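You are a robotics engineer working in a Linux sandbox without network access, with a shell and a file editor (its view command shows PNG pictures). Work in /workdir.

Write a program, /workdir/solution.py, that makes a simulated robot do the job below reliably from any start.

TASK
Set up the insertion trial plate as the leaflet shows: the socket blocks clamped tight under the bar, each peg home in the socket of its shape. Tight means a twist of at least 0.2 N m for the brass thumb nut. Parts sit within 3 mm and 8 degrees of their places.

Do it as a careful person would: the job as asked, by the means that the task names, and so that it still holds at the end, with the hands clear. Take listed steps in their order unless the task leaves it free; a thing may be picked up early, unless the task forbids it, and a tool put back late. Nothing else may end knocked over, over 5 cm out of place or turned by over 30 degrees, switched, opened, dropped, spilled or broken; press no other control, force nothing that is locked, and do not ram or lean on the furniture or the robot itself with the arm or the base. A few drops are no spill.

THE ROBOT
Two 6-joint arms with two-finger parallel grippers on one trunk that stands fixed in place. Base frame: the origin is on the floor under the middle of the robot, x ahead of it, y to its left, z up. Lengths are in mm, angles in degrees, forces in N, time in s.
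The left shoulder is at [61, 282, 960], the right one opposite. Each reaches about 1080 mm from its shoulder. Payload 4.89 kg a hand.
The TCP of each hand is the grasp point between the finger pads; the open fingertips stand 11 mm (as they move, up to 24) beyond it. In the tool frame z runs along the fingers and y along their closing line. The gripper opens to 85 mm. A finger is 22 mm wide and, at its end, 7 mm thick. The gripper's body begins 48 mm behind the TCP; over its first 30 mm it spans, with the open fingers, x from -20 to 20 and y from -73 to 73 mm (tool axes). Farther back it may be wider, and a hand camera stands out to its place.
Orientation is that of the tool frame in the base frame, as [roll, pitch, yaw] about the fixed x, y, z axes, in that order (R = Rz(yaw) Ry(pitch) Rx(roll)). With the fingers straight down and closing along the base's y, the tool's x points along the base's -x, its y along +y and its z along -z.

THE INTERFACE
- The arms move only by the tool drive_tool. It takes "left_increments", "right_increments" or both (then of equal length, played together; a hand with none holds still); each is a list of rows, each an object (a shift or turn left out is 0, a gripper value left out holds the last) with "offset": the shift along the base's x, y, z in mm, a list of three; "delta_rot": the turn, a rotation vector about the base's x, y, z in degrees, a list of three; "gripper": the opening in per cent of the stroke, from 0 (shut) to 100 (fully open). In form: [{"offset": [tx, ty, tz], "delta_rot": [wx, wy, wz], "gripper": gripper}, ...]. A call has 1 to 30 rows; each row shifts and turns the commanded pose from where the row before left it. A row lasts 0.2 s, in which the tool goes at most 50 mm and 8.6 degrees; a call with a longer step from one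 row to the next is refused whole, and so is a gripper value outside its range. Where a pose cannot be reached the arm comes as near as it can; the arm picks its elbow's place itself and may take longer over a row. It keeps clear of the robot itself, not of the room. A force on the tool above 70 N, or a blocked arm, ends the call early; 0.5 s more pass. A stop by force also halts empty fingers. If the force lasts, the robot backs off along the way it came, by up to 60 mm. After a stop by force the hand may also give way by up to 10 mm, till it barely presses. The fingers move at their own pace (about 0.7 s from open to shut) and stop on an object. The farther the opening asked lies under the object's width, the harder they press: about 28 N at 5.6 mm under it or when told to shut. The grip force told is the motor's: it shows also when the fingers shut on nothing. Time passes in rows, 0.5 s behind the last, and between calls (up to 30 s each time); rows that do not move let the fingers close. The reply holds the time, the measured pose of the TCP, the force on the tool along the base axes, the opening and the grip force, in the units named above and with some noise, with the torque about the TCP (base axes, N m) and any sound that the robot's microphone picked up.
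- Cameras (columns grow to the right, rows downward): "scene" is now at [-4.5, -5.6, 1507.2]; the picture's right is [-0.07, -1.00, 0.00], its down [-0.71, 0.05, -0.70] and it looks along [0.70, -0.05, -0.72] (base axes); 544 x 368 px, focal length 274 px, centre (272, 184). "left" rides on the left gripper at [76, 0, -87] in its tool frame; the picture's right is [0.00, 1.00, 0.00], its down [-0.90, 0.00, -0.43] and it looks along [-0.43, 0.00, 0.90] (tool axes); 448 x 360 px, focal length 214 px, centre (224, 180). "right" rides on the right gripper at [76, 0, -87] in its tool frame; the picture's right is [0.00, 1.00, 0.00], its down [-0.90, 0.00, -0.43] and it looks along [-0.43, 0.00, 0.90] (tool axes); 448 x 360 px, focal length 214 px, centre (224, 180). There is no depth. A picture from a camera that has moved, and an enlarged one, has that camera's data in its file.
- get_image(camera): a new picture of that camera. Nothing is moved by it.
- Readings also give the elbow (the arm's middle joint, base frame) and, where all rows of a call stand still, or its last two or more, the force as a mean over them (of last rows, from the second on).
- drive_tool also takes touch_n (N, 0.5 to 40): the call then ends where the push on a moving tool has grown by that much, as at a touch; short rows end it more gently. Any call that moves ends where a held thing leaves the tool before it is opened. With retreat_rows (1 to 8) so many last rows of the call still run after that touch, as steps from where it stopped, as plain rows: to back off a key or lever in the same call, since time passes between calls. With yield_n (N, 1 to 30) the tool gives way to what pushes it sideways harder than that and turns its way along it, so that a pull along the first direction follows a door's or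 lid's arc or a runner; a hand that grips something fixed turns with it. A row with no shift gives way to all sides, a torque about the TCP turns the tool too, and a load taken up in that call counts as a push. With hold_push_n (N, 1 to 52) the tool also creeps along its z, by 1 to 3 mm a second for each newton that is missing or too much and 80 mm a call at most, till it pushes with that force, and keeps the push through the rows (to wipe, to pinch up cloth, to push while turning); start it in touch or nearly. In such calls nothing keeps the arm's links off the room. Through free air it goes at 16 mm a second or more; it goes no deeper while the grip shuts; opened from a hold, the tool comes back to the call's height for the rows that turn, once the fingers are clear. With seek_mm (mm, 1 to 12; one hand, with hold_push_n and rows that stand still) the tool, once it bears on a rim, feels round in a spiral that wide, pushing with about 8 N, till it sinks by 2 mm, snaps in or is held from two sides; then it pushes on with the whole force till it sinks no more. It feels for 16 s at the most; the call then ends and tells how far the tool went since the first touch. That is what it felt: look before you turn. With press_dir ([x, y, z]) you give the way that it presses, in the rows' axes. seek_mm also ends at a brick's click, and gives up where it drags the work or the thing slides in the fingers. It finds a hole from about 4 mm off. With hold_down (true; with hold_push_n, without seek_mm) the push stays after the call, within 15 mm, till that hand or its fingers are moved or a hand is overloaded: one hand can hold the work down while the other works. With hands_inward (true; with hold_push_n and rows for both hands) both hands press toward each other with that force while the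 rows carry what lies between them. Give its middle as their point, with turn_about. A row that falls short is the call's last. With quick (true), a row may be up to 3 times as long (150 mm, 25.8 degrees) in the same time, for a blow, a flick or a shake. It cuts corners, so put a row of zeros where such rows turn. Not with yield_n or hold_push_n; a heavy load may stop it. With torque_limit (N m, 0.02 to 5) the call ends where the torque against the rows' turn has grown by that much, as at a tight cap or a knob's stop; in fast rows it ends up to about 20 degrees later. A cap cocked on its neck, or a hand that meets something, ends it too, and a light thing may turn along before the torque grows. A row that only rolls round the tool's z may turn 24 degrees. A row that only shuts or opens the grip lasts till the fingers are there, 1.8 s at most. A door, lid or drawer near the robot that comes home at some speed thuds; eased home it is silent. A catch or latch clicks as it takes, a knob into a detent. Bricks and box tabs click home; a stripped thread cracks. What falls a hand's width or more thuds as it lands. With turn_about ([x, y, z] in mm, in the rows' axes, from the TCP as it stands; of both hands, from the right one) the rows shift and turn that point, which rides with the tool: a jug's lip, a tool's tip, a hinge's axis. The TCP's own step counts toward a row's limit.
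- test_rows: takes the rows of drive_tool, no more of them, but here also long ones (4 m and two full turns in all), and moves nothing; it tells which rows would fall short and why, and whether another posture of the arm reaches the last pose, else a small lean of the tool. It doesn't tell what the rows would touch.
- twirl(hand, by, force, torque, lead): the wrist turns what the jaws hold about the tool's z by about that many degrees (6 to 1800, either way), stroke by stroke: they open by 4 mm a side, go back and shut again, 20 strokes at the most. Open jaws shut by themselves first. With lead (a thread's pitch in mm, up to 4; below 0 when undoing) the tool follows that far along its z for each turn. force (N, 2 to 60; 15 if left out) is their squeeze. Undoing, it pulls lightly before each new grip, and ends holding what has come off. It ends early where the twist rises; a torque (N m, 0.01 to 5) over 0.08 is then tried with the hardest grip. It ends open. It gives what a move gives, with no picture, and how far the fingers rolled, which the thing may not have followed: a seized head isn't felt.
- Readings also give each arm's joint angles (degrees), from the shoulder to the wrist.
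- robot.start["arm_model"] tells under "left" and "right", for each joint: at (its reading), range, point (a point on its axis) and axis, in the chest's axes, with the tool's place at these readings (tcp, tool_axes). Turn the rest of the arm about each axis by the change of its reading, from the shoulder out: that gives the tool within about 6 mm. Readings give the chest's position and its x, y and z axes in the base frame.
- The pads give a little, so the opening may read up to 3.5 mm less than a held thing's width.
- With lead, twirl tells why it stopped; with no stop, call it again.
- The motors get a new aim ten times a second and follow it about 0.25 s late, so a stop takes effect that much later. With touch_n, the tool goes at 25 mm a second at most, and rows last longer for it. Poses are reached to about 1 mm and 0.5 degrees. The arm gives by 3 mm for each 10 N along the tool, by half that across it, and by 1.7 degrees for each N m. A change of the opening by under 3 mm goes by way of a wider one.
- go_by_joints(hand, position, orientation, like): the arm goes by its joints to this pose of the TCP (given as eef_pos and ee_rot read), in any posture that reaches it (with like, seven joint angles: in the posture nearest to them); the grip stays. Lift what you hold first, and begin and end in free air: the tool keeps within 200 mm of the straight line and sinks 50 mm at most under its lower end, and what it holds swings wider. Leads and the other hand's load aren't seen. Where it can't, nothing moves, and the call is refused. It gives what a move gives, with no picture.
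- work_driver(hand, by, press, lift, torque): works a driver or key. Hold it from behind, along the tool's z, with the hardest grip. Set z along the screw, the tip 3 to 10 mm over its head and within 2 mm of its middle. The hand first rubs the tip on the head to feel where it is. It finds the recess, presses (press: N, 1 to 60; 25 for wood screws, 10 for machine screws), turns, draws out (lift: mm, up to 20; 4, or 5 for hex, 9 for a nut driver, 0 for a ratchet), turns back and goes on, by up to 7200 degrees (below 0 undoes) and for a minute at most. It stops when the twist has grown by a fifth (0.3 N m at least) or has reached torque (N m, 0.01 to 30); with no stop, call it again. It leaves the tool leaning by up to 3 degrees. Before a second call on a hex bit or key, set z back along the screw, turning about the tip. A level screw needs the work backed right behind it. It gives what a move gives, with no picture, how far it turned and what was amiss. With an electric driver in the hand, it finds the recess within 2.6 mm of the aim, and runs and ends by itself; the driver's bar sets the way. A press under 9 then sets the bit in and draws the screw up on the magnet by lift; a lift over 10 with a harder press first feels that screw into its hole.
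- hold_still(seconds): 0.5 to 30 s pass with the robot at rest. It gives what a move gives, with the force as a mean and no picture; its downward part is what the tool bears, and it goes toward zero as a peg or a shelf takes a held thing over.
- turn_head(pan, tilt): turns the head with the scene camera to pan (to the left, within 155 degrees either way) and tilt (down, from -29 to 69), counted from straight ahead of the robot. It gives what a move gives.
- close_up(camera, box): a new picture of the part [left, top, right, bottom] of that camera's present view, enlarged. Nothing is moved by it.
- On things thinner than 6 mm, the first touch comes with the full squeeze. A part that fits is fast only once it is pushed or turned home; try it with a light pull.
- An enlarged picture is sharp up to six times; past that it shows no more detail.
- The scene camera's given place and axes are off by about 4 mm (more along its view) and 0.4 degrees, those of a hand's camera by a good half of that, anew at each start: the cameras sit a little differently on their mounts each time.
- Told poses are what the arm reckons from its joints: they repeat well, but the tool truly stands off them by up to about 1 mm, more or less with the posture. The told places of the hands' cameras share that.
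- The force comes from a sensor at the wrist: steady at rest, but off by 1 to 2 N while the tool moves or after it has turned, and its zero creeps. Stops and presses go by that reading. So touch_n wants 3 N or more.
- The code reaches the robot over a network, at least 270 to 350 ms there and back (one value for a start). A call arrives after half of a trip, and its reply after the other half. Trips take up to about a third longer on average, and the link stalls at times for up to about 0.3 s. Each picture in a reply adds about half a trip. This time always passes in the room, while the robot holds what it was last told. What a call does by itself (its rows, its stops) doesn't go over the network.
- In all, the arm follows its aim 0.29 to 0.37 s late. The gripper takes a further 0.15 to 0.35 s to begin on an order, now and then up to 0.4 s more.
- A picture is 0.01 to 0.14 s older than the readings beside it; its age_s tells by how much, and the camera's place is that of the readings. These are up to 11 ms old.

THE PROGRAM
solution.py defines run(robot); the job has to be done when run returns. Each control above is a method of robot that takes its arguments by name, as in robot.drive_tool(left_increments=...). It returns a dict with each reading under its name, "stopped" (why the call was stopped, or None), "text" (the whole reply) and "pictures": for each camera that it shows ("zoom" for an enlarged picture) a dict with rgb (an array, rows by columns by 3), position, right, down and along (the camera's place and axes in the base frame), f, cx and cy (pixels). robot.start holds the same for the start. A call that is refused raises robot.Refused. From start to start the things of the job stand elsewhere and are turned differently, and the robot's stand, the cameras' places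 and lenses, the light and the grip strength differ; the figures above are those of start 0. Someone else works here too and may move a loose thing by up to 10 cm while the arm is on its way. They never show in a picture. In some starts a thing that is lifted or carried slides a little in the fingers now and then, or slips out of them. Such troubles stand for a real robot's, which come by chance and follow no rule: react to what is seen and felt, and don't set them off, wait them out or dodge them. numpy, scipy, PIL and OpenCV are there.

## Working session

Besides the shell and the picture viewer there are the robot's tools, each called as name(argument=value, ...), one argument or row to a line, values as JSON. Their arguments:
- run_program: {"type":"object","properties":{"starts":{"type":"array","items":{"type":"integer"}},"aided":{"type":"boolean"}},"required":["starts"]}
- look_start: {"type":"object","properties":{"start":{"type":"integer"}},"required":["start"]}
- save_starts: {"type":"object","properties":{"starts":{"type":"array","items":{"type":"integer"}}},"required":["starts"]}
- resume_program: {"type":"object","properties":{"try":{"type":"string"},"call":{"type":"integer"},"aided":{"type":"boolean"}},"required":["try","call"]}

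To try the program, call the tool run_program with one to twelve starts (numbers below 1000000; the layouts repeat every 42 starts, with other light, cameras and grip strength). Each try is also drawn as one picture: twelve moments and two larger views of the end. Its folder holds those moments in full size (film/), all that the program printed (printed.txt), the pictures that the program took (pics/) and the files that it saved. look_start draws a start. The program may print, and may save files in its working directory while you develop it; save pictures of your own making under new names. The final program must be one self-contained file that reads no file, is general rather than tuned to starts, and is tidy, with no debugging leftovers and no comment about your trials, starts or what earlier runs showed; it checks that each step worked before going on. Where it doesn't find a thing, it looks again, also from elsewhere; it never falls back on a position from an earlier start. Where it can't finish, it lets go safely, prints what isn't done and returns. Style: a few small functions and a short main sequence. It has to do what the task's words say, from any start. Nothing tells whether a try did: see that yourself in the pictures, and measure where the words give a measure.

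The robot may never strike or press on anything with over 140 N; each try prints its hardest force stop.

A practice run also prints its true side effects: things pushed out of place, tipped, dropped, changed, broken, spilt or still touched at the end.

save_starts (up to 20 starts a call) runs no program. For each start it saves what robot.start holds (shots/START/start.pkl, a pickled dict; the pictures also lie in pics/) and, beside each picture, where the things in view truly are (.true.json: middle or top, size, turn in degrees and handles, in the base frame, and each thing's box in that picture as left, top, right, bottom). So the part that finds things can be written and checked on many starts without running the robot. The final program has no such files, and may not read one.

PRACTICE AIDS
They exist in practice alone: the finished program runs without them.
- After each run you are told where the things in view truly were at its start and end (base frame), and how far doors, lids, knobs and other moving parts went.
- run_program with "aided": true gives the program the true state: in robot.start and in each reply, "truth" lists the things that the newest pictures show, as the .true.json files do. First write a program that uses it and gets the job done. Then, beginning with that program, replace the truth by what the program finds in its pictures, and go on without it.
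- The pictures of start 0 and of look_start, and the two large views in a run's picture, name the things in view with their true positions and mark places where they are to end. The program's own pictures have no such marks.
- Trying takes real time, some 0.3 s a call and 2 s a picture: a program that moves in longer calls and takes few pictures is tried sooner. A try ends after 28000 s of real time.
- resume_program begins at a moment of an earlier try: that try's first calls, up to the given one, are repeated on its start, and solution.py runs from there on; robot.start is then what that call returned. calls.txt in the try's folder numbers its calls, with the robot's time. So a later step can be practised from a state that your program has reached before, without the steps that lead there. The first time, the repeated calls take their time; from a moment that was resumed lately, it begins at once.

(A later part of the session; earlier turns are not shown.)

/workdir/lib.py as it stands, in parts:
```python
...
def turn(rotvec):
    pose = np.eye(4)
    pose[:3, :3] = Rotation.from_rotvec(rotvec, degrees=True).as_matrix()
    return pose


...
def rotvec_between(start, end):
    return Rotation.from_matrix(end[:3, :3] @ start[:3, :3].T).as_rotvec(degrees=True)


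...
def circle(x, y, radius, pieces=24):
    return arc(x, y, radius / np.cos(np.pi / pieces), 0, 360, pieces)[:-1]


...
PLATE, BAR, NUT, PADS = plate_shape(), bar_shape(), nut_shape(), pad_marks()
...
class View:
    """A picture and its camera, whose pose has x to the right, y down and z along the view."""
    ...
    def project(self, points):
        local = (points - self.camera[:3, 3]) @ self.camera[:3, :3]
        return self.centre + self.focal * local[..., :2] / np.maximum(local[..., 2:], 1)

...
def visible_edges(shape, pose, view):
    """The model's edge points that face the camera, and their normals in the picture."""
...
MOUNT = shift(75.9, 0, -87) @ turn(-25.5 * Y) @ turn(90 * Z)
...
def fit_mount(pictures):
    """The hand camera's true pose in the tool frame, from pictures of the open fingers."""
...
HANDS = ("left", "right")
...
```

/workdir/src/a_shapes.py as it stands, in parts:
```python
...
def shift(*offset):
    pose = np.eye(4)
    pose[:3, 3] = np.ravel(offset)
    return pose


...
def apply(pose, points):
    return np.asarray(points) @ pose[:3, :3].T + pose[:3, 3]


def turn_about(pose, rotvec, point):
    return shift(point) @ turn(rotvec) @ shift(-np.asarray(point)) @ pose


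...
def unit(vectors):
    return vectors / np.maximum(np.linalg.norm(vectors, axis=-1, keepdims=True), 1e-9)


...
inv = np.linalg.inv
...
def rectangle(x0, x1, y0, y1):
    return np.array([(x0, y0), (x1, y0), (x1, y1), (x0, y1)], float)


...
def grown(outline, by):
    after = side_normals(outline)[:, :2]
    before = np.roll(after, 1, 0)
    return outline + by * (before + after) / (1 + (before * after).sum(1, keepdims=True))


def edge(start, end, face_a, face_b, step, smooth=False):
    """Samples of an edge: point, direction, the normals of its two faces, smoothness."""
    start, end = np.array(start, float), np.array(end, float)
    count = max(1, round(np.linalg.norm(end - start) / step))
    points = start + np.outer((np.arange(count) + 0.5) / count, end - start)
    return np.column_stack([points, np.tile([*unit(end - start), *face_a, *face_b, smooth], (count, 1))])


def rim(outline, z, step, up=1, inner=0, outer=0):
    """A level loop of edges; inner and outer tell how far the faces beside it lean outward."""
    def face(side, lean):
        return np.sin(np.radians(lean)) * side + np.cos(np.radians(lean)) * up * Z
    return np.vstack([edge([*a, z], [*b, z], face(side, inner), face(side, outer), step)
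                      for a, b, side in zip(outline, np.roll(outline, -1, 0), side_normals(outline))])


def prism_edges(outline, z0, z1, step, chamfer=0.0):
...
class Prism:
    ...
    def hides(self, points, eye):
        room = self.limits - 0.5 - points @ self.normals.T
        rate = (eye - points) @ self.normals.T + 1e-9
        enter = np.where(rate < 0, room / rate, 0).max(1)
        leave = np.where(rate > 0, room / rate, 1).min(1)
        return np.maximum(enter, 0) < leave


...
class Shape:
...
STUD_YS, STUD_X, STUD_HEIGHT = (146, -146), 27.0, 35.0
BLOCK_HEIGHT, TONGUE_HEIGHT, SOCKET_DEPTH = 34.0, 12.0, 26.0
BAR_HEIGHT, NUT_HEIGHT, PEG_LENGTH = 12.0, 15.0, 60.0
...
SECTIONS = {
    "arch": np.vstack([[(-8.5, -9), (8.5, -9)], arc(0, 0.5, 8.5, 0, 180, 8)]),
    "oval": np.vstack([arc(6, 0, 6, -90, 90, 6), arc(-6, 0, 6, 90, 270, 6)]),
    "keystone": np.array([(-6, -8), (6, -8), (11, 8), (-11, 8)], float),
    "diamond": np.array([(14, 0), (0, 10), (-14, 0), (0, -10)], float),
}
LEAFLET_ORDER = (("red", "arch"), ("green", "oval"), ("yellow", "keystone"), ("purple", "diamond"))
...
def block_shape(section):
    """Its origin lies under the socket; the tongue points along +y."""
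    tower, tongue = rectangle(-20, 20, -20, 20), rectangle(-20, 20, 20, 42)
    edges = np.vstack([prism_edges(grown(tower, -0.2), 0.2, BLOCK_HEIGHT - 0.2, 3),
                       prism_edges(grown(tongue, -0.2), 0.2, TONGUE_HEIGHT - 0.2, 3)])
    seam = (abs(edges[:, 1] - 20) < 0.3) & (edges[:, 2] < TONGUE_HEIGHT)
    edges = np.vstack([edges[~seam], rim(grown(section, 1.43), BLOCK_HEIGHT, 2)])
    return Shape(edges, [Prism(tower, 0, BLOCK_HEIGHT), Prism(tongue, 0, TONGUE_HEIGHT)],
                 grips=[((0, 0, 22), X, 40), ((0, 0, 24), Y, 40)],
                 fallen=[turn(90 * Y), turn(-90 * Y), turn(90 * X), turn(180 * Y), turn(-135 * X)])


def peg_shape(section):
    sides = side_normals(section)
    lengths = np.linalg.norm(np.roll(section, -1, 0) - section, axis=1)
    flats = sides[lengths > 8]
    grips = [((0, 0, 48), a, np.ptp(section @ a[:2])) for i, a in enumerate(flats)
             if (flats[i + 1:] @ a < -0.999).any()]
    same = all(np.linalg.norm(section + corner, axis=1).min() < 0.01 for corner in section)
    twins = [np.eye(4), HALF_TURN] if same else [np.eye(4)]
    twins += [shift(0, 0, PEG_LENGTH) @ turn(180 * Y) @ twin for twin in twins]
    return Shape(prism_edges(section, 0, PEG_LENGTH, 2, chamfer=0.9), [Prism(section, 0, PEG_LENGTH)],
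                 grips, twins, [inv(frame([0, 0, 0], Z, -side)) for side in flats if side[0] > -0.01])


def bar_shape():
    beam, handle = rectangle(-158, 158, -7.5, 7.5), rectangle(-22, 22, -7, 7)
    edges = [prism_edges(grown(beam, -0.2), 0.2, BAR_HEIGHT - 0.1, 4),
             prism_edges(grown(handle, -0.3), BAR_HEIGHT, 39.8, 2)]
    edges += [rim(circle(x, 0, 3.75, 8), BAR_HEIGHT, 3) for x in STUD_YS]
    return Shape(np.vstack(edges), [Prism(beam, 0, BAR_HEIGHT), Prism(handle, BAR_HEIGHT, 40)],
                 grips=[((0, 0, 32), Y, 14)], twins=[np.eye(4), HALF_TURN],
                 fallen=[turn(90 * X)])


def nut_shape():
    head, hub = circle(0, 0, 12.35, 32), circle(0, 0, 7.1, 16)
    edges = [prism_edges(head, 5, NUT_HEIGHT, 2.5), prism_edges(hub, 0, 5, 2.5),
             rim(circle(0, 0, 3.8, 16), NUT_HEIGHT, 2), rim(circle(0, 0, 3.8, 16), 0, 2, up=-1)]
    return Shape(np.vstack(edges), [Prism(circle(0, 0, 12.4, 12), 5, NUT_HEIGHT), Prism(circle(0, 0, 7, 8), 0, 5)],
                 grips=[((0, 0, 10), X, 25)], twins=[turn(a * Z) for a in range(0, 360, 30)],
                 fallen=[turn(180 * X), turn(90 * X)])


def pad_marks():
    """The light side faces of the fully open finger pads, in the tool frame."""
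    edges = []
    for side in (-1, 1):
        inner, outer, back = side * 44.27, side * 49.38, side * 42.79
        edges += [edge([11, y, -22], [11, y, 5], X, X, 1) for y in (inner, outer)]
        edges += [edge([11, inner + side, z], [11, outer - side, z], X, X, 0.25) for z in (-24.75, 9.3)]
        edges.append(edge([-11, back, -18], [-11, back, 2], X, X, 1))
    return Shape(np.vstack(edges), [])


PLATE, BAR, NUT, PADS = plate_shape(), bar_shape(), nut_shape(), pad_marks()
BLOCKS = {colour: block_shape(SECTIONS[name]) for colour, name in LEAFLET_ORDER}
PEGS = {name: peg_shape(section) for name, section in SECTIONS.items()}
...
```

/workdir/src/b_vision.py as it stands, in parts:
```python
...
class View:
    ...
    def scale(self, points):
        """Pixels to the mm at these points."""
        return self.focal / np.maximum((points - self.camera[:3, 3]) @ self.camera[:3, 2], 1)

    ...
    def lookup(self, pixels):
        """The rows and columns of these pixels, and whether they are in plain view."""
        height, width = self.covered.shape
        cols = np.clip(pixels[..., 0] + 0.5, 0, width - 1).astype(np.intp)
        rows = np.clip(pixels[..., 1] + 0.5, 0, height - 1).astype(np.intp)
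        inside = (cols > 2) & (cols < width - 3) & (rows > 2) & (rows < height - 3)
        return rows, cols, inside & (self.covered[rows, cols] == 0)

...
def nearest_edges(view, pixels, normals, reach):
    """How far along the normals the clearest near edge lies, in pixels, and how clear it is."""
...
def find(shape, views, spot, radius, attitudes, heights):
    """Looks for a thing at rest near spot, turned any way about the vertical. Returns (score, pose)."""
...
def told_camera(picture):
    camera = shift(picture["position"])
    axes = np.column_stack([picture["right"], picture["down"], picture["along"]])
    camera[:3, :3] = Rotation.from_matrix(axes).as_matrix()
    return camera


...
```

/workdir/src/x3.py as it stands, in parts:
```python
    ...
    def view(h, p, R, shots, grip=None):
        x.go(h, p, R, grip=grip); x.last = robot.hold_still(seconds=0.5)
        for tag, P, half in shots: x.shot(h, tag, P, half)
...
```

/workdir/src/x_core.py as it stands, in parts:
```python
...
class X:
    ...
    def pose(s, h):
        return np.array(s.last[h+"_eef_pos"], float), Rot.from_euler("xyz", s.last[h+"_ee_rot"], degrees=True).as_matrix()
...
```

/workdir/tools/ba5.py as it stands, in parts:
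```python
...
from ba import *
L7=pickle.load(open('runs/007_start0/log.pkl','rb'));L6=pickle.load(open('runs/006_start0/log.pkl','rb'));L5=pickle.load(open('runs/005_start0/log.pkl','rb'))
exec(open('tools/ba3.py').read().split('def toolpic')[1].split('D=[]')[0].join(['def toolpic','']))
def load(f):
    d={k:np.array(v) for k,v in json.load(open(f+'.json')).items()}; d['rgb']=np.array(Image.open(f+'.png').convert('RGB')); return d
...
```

View /workdir/runs/008_start0/film.png

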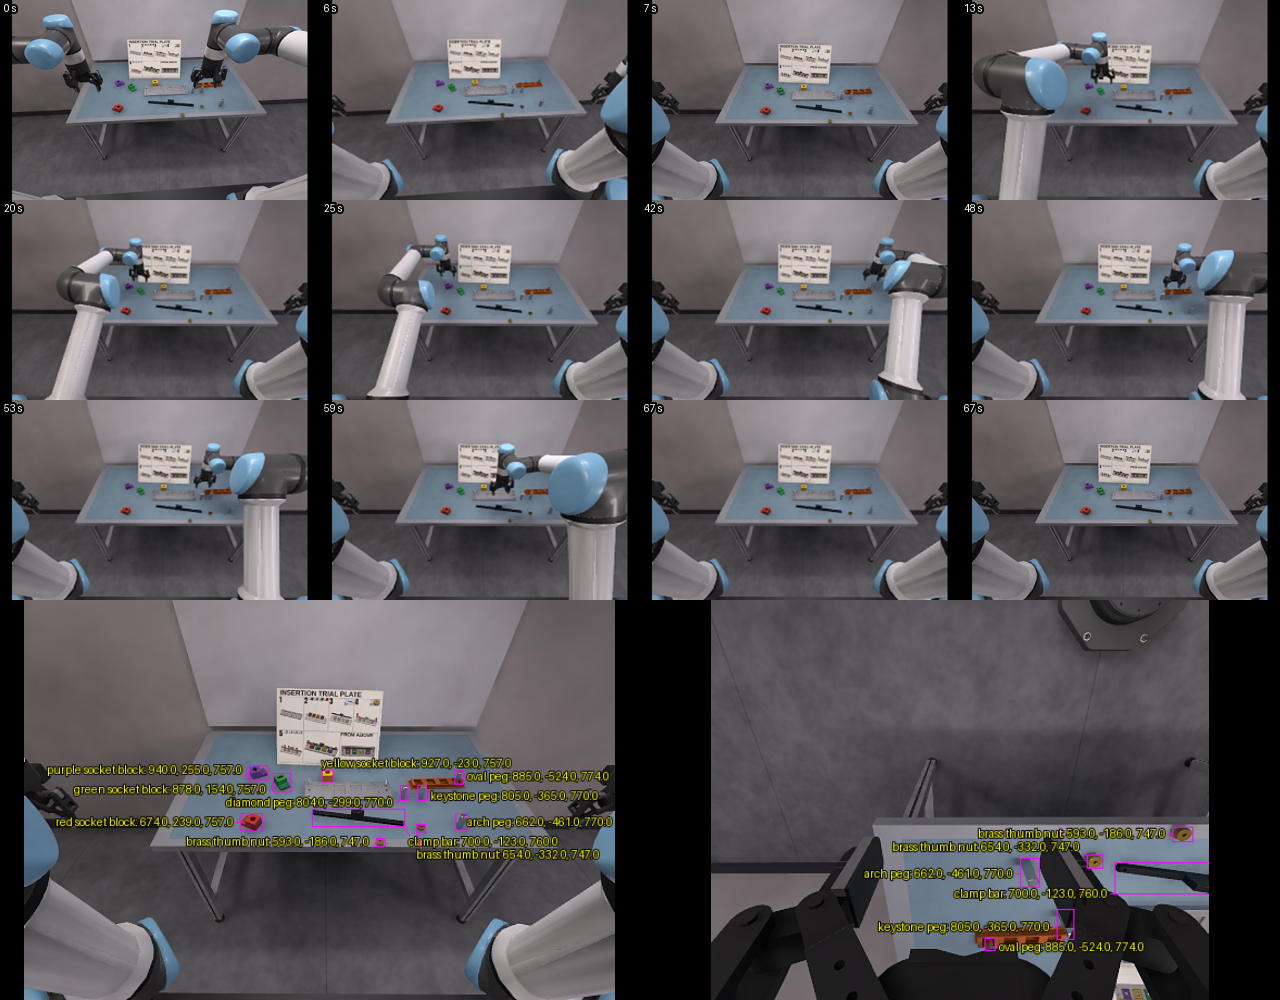

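```bash
cd /workdir
cat > tools/d.py <<'EOF'
import sys,pickle,glob,time
sys.path.insert(0,'/workdir')
import numpy as np, cv2
from lib import *
np.set_printoptions(precision=2,suppress=True,linewidth=160)
def logs(pat='runs/00[89]_start*'):
    for d in sorted(glob.glob('/workdir/'+pat)):
        yield d.split('start')[-1], pickle.load(open(d+'/log.pkl','rb'))
def draw(view,items,img=None,k=1):
    im=view.rgb.astype(np.uint8).copy() if img is None else img
    if img is None and k!=1: im=cv2.resize(im,None,fx=k,fy=k,interpolation=cv2.INTER_CUBIC)
    for shape,pose,*c in items:
        p,n=visible_edges(shape,pose,view)
        for q in (view.project(p)+.5)*k-.5:
            if abs(q).max()<5000: cv2.circle(im,(int(q[0]*16),int(q[1]*16)),10,c[0] if c else (255,0,0),-1,cv2.LINE_AA,4)
    return im
def label(im,t):
    im=np.ascontiguousarray(im); cv2.putText(im,t,(3,13),0,.45,(0,0,0),3); cv2.putText(im,t,(3,13),0,.45,(255,255,0),1); return im
def sheet(ims,cols,out,scale=1):
    h=max(i.shape[0] for i in ims);w=max(i.shape[1] for i in ims)
    rows=-(-len(ims)//cols);S=np.zeros((rows*h,cols*w,3),np.uint8)
    for k,i in enumerate(ims): S[k//cols*h:k//cols*h+i.shape[0],k%cols*w:k%cols*w+i.shape[1]]=i
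    if scale!=1: S=cv2.resize(S,None,fx=scale,fy=scale,interpolation=cv2.INTER_AREA)
    cv2.imwrite('/workdir/pics/'+out,S[...,::-1])
EOF
cat > tools/t_mount.py <<'EOF'
from d import *
ims=[]
for s,L in logs():
    for h in HANDS:
        pics=[e['pic'] for e in L if e['cam']==h and e['tag']=='pad']
        wide=[e['pic'] for e in L if e['cam']==h and e['tag']=='pads']
        t=time.time();sc,M=fit_mount(pics);t=time.time()-t
        sc2,M2=fit_mount(wide)
        print(s,h,pics[0]['rgb'].shape,round(pics[0]['f']),round(wide[0]['f']),'%.2f %.2f'%(sc,sc2),M[:3,3]-MOUNT[:3,3],rotvec_between(MOUNT,M),M2[:3,3]-MOUNT[:3,3],rotvec_between(MOUNT,M2),'%.1fs'%t)
        if len(ims)<12: ims.append(label(draw(View(wide[0],M),[(PADS,np.eye(4))]),s+h))
sheet(ims,4,'a.png',.8)
EOF
cd tools && python t_mount.py
```

```text
0 left (360, 448, 3) 828 411 0.77 0.71 [-2.1  -0.36  5.85] [ 0.04  0.17 -0.1 ] [-2.03 -0.35  5.94] [ 0.05  0.11 -0.1 ] 7.9s
0 right (360, 448, 3) 828 411 0.80 0.74 [ 3.54 -1.03 -3.81] [-0.07 -0.14  0.04] [ 3.47 -0.96 -3.83] [-0.06 -0.1   0.08] 2.4s
43 left (360, 448, 3) 828 411 0.82 0.81 [-0.24 -1.05  3.81] [-0.13 -0.04 -0.06] [-0.33 -0.95  3.82] [-0.08  0.02 -0.04] 4.4s
43 right (360, 448, 3) 828 411 0.88 0.84 [-3.19  0.9   5.65] [ 0.01 -0.07 -0.13] [-3.33  1.1   5.58] [ 0.06  0.04 -0.06] 0.9s
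44 left (360, 448, 3) 828 411 0.82 0.76 [-3.16 -0.19  7.9 ] [0.04 0.04 0.09] [-3.2  -0.21  7.95] [0.08 0.07 0.05] 1.6s
44 right (360, 448, 3) 828 411 0.81 0.80 [-1.48  0.79  3.65] [-0.11 -0.08  0.18] [-1.51  0.25  2.58] [ 0.28 -0.06 -0.42] 1.8s
45 left (360, 448, 3) 828 411 0.85 0.84 [-0.87 -2.2  -1.08] [-0.16  0.09 -0.2 ] [-0.88 -1.98 -1.  ] [-0.08  0.1  -0.14] 1.3s
45 right (360, 448, 3) 828 411 0.82 0.77 [-1.29 -1.11  1.88] [ 0.22 -0.01 -0.02] [-1.36 -1.2   1.82] [ 0.2   0.03 -0.05] 2.3s
46 left (360, 448, 3) 828 411 0.80 0.82 [-1.3   1.6   0.03] [0.03 0.03 0.01] [-1.29  1.61  0.  ] [0.04 0.02 0.01] 0.8s
46 right (360, 448, 3) 828 411 0.85 0.84 [-0.49 -1.07  0.77] [ 0.15 -0.1  -0.1 ] [-0.63 -1.12  0.62] [ 0.13 -0.   -0.11] 1.5s
47 left (360, 448, 3) 828 411 0.79 0.76 [-2.21 -0.03  1.61] [ 0.1  -0.24 -0.04] [-2.45 -0.09  1.44] [ 0.08 -0.07 -0.06] 0.7s
47 right (360, 448, 3) 828 411 0.87 0.82 [ 2.98 -1.56 -2.94] [-0.12 -0.17 -0.11] [ 2.95 -1.52 -2.88] [-0.1  -0.16 -0.1 ] 2.0s
48 left (360, 448, 3) 828 411 0.79 0.76 [1.37 1.49 3.51] [ 0.15 -0.07 -0.07] [1.21 1.46 3.35] [ 0.13  0.05 -0.07] 1.3s
48 right (360, 448, 3) 828 411 0.80 0.82 [-0.71  1.83  5.24] [-0.13  0.05 -0.23] [-0.77  1.96  5.2 ] [-0.08  0.09 -0.19] 1.1s
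49 left (360, 448, 3) 828 411 0.83 0.80 [ 2.89  1.41 -1.37] [0.02 0.01 0.17] [ 2.87  1.36 -1.34] [0.   0.02 0.16] 1.7s
49 right (360, 448, 3) 828 411 0.87 0.86 [-0.88 -0.82  4.02] [ 0.19 -0.11 -0.13] [-1.07 -0.93  3.8 ] [ 0.14  0.04 -0.14] 1.8s
50 left (360, 448, 3) 828 411 0.89 0.86 [ 0.18  1.55 -2.85] [-0.09  0.1   0.01] [ 0.25  1.61 -2.67] [-0.09  0.04  0.04] 1.2s
50 right (360, 448, 3) 828 411 0.77 0.76 [-0.31 -0.1  -0.55] [ 0.11  0.02 -0.  ] [-0.35 -0.22 -0.62] [ 0.13  0.04 -0.08] 1.0s
51 left (360, 448, 3) 828 411 0.87 0.84 [ 1.28 -0.99 -0.59] [-0.15  0.08  0.15] [ 1.3  -0.94 -0.53] [-0.15  0.06  0.17] 2.4s
51 right (360, 448, 3) 828 411 0.80 0.82 [ 0.29  0.81 -1.5 ] [-0.02  0.07 -0.06] [ 0.3   0.81 -1.43] [-0.02  0.06 -0.06] 0.8s
52 left (360, 448, 3) 828 411 0.81 0.74 [-1.28  0.57  4.29] [-0.18  0.03  0.16] [-1.35  0.64  4.26] [-0.18  0.07  0.2 ] 2.5s
52 right (360, 448, 3) 828 411 0.82 0.81 [-0.04  1.21  7.15] [-0.13 -0.21  0.01] [-0.29  1.37  6.89] [-0.01 -0.01  0.03] 0.8s
53 left (360, 448, 3) 828 411 0.84 0.79 [-0.22 -0.23 -1.78] [-0.28  0.19  0.02] [-0.22 -0.11 -1.7 ] [-0.23  0.19  0.05] 1.4s
53 right (360, 448, 3) 828 411 0.89 0.88 [ 1.23 -1.12  2.22] [ 0.05 -0.31  0.05] [ 0.91 -1.1   1.88] [ 0.02 -0.07  0.08] 1.2s
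54 left (360, 448, 3) 828 411 0.90 0.88 [ 2.81  0.02 -5.55] [0.05 0.08 0.01] [ 2.65 -0.02 -5.63] [0.03 0.18 0.  ] 0.9s
54 right (360, 448, 3) 828 411 0.84 0.77 [ 1.46  2.84 -4.05] [-0.15 -0.13  0.09] [ 1.31  2.89 -4.12] [-0.12 -0.04  0.09] 1.4s
```

```bash
cd /workdir/tools && cat > t_find.py <<'EOF'
from d import *
import os
def model(t):
    n=t['name'].split()
    return BLOCKS[n[0]] if 'block' in n else PEGS[n[0]] if 'peg' in n else BAR if 'bar' in n else NUT
def mounts(s,L):
    f=f'/tmp/mount{s}.pkl'
    if not os.path.exists(f): pickle.dump({h:fit_mount([e['pic'] for e in L if e['cam']==h and e['tag']=='pad'])[1] for h in HANDS},open(f,'wb'))
    return pickle.load(open(f,'rb'))
def hview(e,M): return View(e['pic'],told_camera(e['pic'])@inv(MOUNT)@M[e['cam']])
if __name__=='__main__':
  ims=[]
  for s,L in logs():
    if s not in sys.argv[2:]: continue
    M=mounts(s,L)
    for e in L:
        if e['tag']!='part' or sys.argv[1] not in e['truth']['name']: continue
        t=e['truth'];sh=model(t);v=hview(e,M)
        t0=time.time()
        sc,P=find(sh,[v],np.array(t['centre'])+[4,-3,0],10,[np.eye(4)],[0,4,6] if 'peg' in t['name'] else [0])
        c=apply(P,sh.corners);c=(c.min(0)+c.max(0))/2 if 'block' not in t['name'] else apply(P,[0,11,17])
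        yaw=np.degrees(np.arctan2(P[1,0],P[0,0]))
        print(s,t['name'][:14].ljust(14),'%.2f'%sc,c-t['centre'],'%.1f'%((yaw-t['yaw']+180)%360-180),'%.1fs'%(time.time()-t0))
        ims.append(label(draw(v,[(sh,P)]),'%s %s %.2f'%(s,t['name'],sc)))
  sheet(ims,4,'a.png',.8)
EOF
python t_find.py "" 0 43
```

```text
0 green socket b 0.44 [ 0.18  0.31 -1.04] 0.8 0.7s
0 red socket blo 0.53 [-0.01  0.68  0.08] -0.2 0.5s
0 purple socket  0.43 [-0.62  0.52 -0.57] -0.0 0.7s
0 oval peg       0.52 [ 0.52 -0.1  -1.5 ] 178.8 0.5s
0 arch peg       0.46 [-0.86 -1.15  2.02] 1.1 0.6s
0 keystone peg   0.49 [-0.27  1.12 -0.06] 0.4 0.7s
0 brass thumb nu 0.45 [-0.1   0.13  0.85] -20.1 0.1s
0 diamond peg    0.53 [-0.12 -0.77  0.35] 0.7 0.4s
0 brass thumb nu 0.44 [-0.07 -0.46  0.7 ] 99.6 0.1s
0 clamp bar      0.65 [ 0.01 -0.13 -0.73] -0.6 1.8s
0 yellow socket  0.62 [ 0.38 -0.67  0.71] -0.1 0.5s
43 green socket b 0.60 [-0.64 -0.1  -1.05] 0.5 0.6s
43 red socket blo 0.67 [-0.76 -0.2  -1.54] 0.7 0.5s
43 yellow socket  0.75 [-0.19  0.21 -1.21] -0.3 0.6s
43 arch peg       0.66 [-1.26 -1.5  -0.31] 0.3 0.6s
43 oval peg       0.75 [ 0.27 -0.25 -1.41] 179.4 0.5s
43 brass thumb nu 0.59 [-0.05  0.26  0.49] 125.4 0.1s
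43 diamond peg    0.70 [ 0.5  -0.19 -1.22] 179.7 0.5s
43 brass thumb nu 0.47 [-0.23 -0.51  0.27] 165.6 0.1s
43 keystone peg   0.66 [-1.69  2.01 -0.07] -0.2 0.7s
43 clamp bar      0.74 [-0.02  0.19 -1.43] 179.7 1.8s
43 purple socket  0.61 [ 0.39 -0.55 -0.86] -0.4 0.6s
```

View /workdir/pics/a.png

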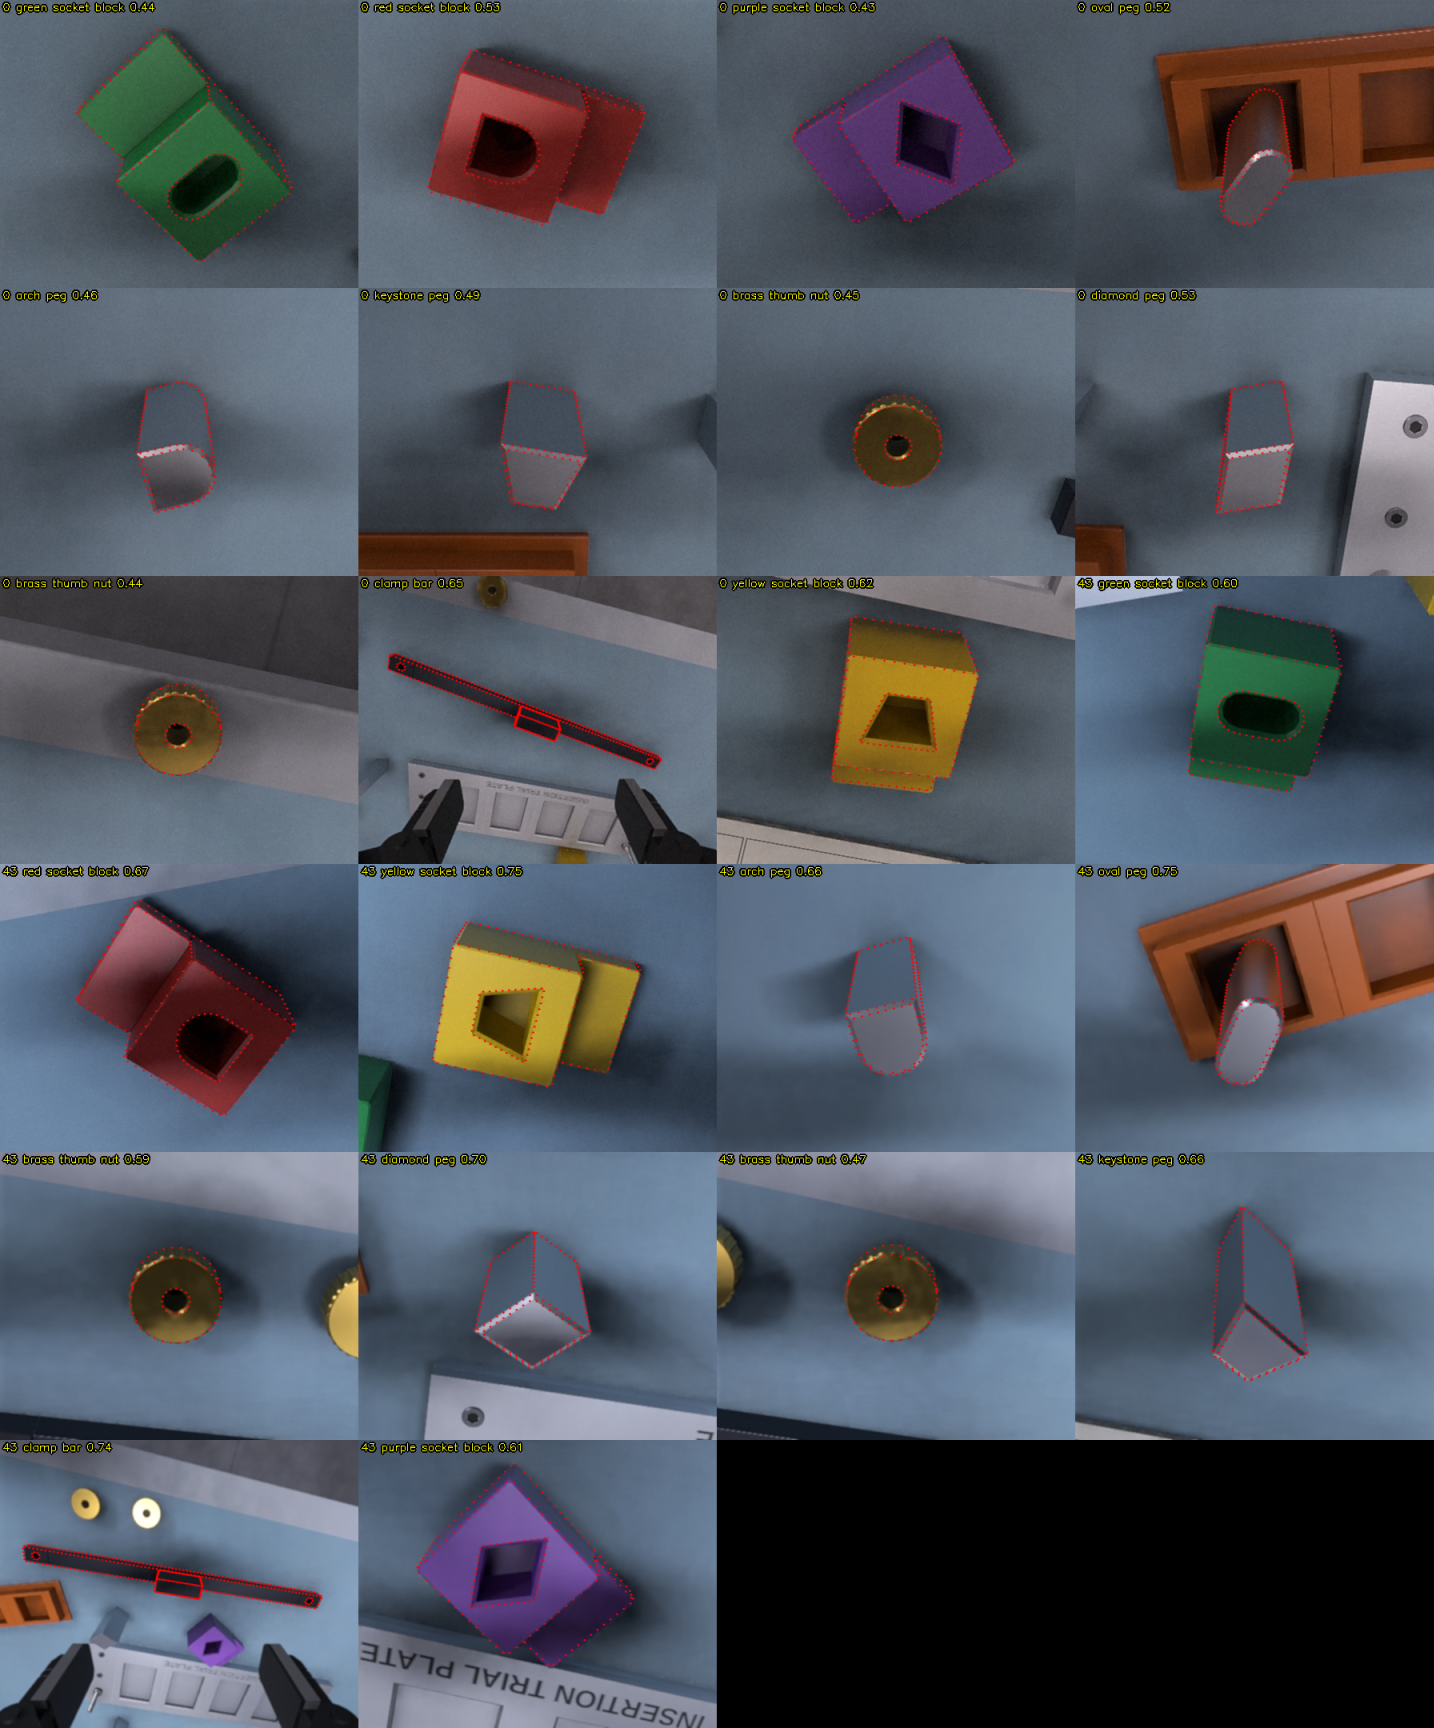

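```bash
cd /workdir/tools && cat > t_dims.py <<'EOF'
from t_find import *
import lib
from scipy.optimize import minimize
data=[]
for s,L in logs():
    M=mounts(s,L)
    for e in L:
        if e['tag']!='part': continue
        t=e['truth'];sh=model(t);v=hview(e,M)
        sc,P=find(sh,[v],np.array(t['centre'])+[4,-3,0],10,[np.eye(4)],[0,4,6] if 'peg' in t['name'] else [0])
        c=apply(P,sh.corners);c=(c.min(0)+c.max(0))/2 if 'block' not in t['name'] else apply(P,[0,11,17])
        yaw=np.degrees(np.arctan2(P[1,0],P[0,0]))
        err=(yaw-t['yaw']+180)%360-180
        if len([w for w in sh.twins if w[2,2]>0])==2: err=(err+90)%180-90
        if sh is NUT: err=0
        v.maps={}
        data.append((s,t,e,M,P,sc,(c-t['centre'])@turn(t['yaw']*Z)[:3,:3],err))
pickle.dump(data,open('/tmp/fits.pkl','wb'))
for name in sorted({d[1]['name'] for d in data}):
    D=[d for d in data if d[1]['name']==name]
    E=np.array([[*d[6],d[7],d[5]] for d in D])
    print(name.ljust(20),np.median(E,0),E.std(0),'minscore %.2f'%E[:,4].min())
    for d,e in zip(D,E):
        if abs(e[:4]-np.median(E,0)[:4]).max()>2.2: print('    ',d[0],e)
EOF
python t_dims.py
```

```text
arch peg             [ 0.3  -1.27  1.04 -0.02  0.62] [0.73 0.7  0.78 0.71 0.07] minscore 0.46
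brass thumb nut      [-0.18 -0.22  0.59  0.    0.52] [0.68 0.55 0.23 0.   0.06] minscore 0.38
clamp bar            [-0.19  0.05 -1.17  0.07  0.74] [0.45 0.53 0.37 0.34 0.04] minscore 0.65
diamond peg          [ 0.25 -0.1  -1.22  0.03  0.63] [0.44 0.69 0.78 0.35 0.08] minscore 0.50
green socket block   [ 0.24  0.12 -1.04  0.16  0.62] [0.48 0.61 0.41 0.41 0.09] minscore 0.44
keystone peg         [ 0.5   0.9  -1.   -0.05  0.65] [1.19 1.16 0.67 0.22 0.07] minscore 0.49
     51 [-2.23  1.53 -2.11 -0.25  0.68]
oval peg             [ 0.41 -0.32 -1.09 -0.5   0.68] [0.45 0.48 0.71 0.47 0.06] minscore 0.52
purple socket block  [ 0.1   0.17 -0.86 -0.05  0.61] [ 2.28  3.52  0.42 22.51  0.17] minscore 0.04
     50 [ -8.37 -13.07  -0.05 -84.53   0.04]
red socket block     [ 0.12 -0.11 -0.19  0.24  0.65] [0.57 0.63 0.59 0.41 0.09] minscore 0.53
yellow socket block  [-0.11 -0.33 -0.69  0.02  0.74] [0.43 0.52 0.53 0.25 0.05] minscore 0.62
```

```bash
cd /workdir/tools && cat > t_par.py <<'EOF'
from t_find import *
data=[d for d in pickle.load(open('/tmp/fits.pkl','rb')) if d[5]>.3]
def block(sec,p):
    a,th,tl,g,sy,b=p
    tower, tongue = rectangle(-a, a, -a, a), rectangle(-a, a, a, tl)
    edges = np.vstack([prism_edges(tower, b, 34, 3.07),prism_edges(tongue, b, th, 3.07)])
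    return edges,rim(grown(sec, g)+[0,sy], 34, 2.13)
def mk(name,p):
    n=name.split()
    if 'block' in n:
        sec=SECTIONS[dict(LEAFLET_ORDER)[n[0]]]
        e,r=block(sec,p); e0,_=block(sec,P0['block'])
        if len(e)!=len(e0): return None
        seam=(abs(e0[:,1]-P0['block'][0])<.3)&(e0[:,2]<12)
        return Shape(np.vstack([e[~seam],r]),BLOCKS[n[0]].solids)
    if 'peg' in n:
        g,ch,L=p
        return Shape(prism_edges(grown(SECTIONS[n[0]],g),0,L,2.13,ch),PEGS[n[0]].solids)
    if 'nut' in n:
        r,z0,h=p
        return Shape(np.vstack([prism_edges(circle(0,0,r,32),z0,15,2.5),rim(circle(0,0,h,16),15,2)]),NUT.solids)
    if 'bar' in n:
        l,w,h,hl,hw,hh,hx,hr=p
        return Shape(np.vstack([prism_edges(rectangle(-l,l,-w,w),.2,h,4.13),prism_edges(rectangle(-hl,hl,-hw,hw),12,hh,2.17)]+[rim(circle(x,0,hr,8),h,3) for x in(hx,-hx)]),BAR.solids)
P0=dict(block=[19.8,12,41.8,1.43,0,.2],peg=[0,.9,60],nut=[12.35,5,3.8],bar=[157.8,7.3,11.9,21.7,6.7,39.8,146,3.75])
def vis(shape,pose,view):
    eye=apply(inv(pose),view.camera[:3,3]);E=shape.edges
    a,b=(((eye-E[:,:3])*E[:,k:k+3]).sum(1)>0 for k in(6,9))
    ok=np.where(E[:,12]>0,a!=b,a|b)
    for s in shape.solids: ok&=~s.hides(E[:,:3],eye)
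    pts=apply(pose,E[:,:3]);al=view.project(pts+E[:,3:6]@pose[:3,:3].T)-view.project(pts)
    ok&=(np.linalg.norm(al,axis=1)>.2*view.scale(pts))&view.lookup(view.project(pts))[2]
    return ok,unit(al[:,::-1]*[1,-1])
for name in sorted({d[1]['name'] for d in data}):
    key=[k for k in P0 if k in name.split()][0]; p=np.array(P0[key],float)
    D=[d for d in data if d[1]['name']==name]; V=[hview(d[2],d[3]) for d in D]
    poses=[]
    for d,v in zip(D,V):
        P=d[4].copy(); z=d[1]['centre'][2]-dict(block=17,peg=30,nut=7.5,bar=20)[key]+(.5 if key=='nut' else 0)
        ray=unit(apply(P,[0,0,20])-v.camera[:3,3]); P[:3,3]+=ray*(z-P[2,3])/ray[2]; poses.append(P)
    z0=[P[2,3] for P in poses]
    for reach in(1.2,1,.8,.6,.5,.4,.35,.35,.35):
        n=len(p)+4*len(D);N=np.eye(n)*.5;b=np.zeros(n); sh=mk(name,p)
        dsh=[]
        for k in range(len(p)):
            s2=mk(name,p+np.eye(len(p))[k]*1e-4); dsh.append((s2.edges[:,:3]-sh.edges[:,:3])*1e4)
        for i,(v,P) in enumerate(zip(V,poses)):
            ok,nr=vis(sh,P,v);nr=nr[ok];pts=apply(P,sh.edges[ok,:3]);px=v.project(pts);sc=np.median(v.scale(pts));rp=max(reach*sc,1.2)
            off,cl=nearest_edges(v,px,nr,rp)
            mot=[d[ok]@P[:3,:3].T for d in dsh]+[X,Y,Z,np.cross(np.radians(Z),pts-P[:3,3])]
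            J=np.column_stack([((v.project(pts+.01*m)-px)*nr).sum(1)*100 for m in mot])
            w=cl/(1+(2*off/rp)**2);idx=list(range(len(p)))+[len(p)+4*i+k for k in range(4)]
            N[np.ix_(idx,idx)]+=J.T@(J*w[:,None]);b[idx]+=J.T@(off*w)
            N[idx[-2],idx[-2]]+=200;b[idx[-2]]+=200*(z0[i]-P[2,3])
        s=np.linalg.solve(N,b)
        if mk(name,p+s[:len(p)]) is None: P0[key]=list(p+s[:len(p)])
        p+=s[:len(p)]
        for i in range(len(D)):
            q=s[len(p)+4*i:][:4];poses[i]=shift(q[:3])@turn_about(poses[i],q[3]*Z,poses[i][:3,3])
    print(name.ljust(20),p,'dz',np.mean([P[2,3]-z for P,z in zip(poses,z0)]).round(2))
EOF
python t_par.py
```

```text
arch peg             [ 0.1   1.01 59.81] dz 0.0
brass thumb nut      [12.31  3.61  3.79] dz -0.0
clamp bar            [156.77   7.24  11.57  21.54   6.81  39.53 145.3    3.14] dz -0.0
diamond peg          [ 0.03  0.31 58.29] dz -0.0
green socket block   [19.61 14.17 40.91  1.3  -0.27  1.51] dz -0.0
keystone peg         [-0.02  1.01 59.59] dz -0.0
oval peg             [ 0.03  1.04 59.51] dz -0.0
purple socket block  [19.46 14.31 41.09  1.3  -0.12 -0.6 ] dz 0.0
red socket block     [19.36 14.2  41.09  1.43  0.09 -2.33] dz -0.0
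yellow socket block  [19.68 13.92 41.38  1.29  0.15  1.37] dz -0.0
```

```bash
cd /workdir && python - <<'EOF'
import re
s=open('src/a_shapes.py').read()
s=s.replace("BLOCK_HEIGHT, TONGUE_HEIGHT, SOCKET_DEPTH = 34.0, 12.0, 26.0","BLOCK_HEIGHT, TONGUE_HEIGHT, SOCKET_DEPTH = 34.0, 14.0, 26.0")
s=s.replace("""prism_edges(grown(tower, -0.2), 0.2, BLOCK_HEIGHT - 0.2, 3),
                       prism_edges(grown(tongue, -0.2), 0.2, TONGUE_HEIGHT - 0.2, 3)])
    seam = (abs(edges[:, 1] - 20) < 0.3)""","""prism_edges(grown(tower, -0.35), 0.5, BLOCK_HEIGHT - 0.1, 3),
                       prism_edges(grown(tongue, -0.4), 0.5, TONGUE_HEIGHT - 0.1, 3)])
    seam = (abs(edges[:, 1] - 20) < 0.5)""")
s=s.replace("grown(section, 1.43)","grown(section, 1.38)")
s=s.replace("prism_edges(section, 0, PEG_LENGTH, 2, chamfer=0.9)","prism_edges(section, 0.1, PEG_LENGTH - 0.1, 2, chamfer=1.0)")
s=s.replace("grown(beam, -0.2), 0.2, BAR_HEIGHT - 0.1, 4)","grown(beam, -0.25), 0.2, BAR_HEIGHT - 0.25, 4)")
s=s.replace("circle(x, 0, 3.75, 8)","circle(x, 0, 3.5, 8)")
s=s.replace("head, hub = circle(0, 0, 12.35, 32)","head, hub = circle(0, 0, 12.4, 32)")
s=s.replace("edge([11, y, -22], [11, y, 5], X, X, 1)","edge([11, y, -23], [11, y, 4], X, X, 1)").replace("for z in (-24.75, 9.3)","for z in (-25.45, 8.6)")
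open('src/a_shapes.py','w').write(s)
EOF
cat src/a_shapes.py src/b_vision.py src/c_arm.py > lib.py; rm /tmp/mount*.pkl; cd tools; python t_dims.py; python - <<'EOF'
from d import *
ims=[]
for s,L in logs():
    if s in('0','46','51','53'):
        ims+=[label(e['pic']['rgb'].copy(),s+' f%d'%e['pic']['f']) for e in L if e['tag']=='survey']
sheet(ims,3,'a.png')
EOF
```

```text
arch peg             [ 0.41 -1.29  1.8  -0.01  0.63] [0.7  0.7  0.85 0.99 0.06] minscore 0.46
     0 [-0.71 -1.03  1.85  3.15  0.46]
brass thumb nut      [-0.02 -0.12  0.62  0.    0.51] [0.64 0.55 0.16 0.   0.06] minscore 0.38
clamp bar            [-0.25  0.07 -0.9   0.07  0.75] [0.45 0.48 0.55 0.33 0.04] minscore 0.65
diamond peg          [ 0.04 -0.25  0.   -0.02  0.63] [0.36 0.68 0.67 0.29 0.08] minscore 0.51
green socket block   [ 0.34 -0.02 -0.28 -0.06  0.64] [0.58 0.56 0.35 0.35 0.1 ] minscore 0.47
keystone peg         [ 0.67  0.99  0.19 -0.08  0.66] [1.19 1.12 0.66 0.19 0.07] minscore 0.50
     51 [-2.09  1.46 -0.83 -0.27  0.68]
oval peg             [ 0.3  -0.39  0.07 -0.37  0.67] [0.47 0.49 0.53 0.48 0.06] minscore 0.52
purple socket block  [ 0.19  0.1  -0.36 -0.2   0.65] [3.22 2.42 0.36 4.99 0.17] minscore 0.06
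     50 [-11.86  -8.84   0.09 -18.78   0.06]
red socket block     [-0.01 -0.26  0.03  0.06  0.66] [0.58 0.64 0.46 0.32 0.08] minscore 0.56
yellow socket block  [-0.11 -0.56  0.31 -0.04  0.74] [0.58 0.64 0.5  0.27 0.05] minscore 0.63
```

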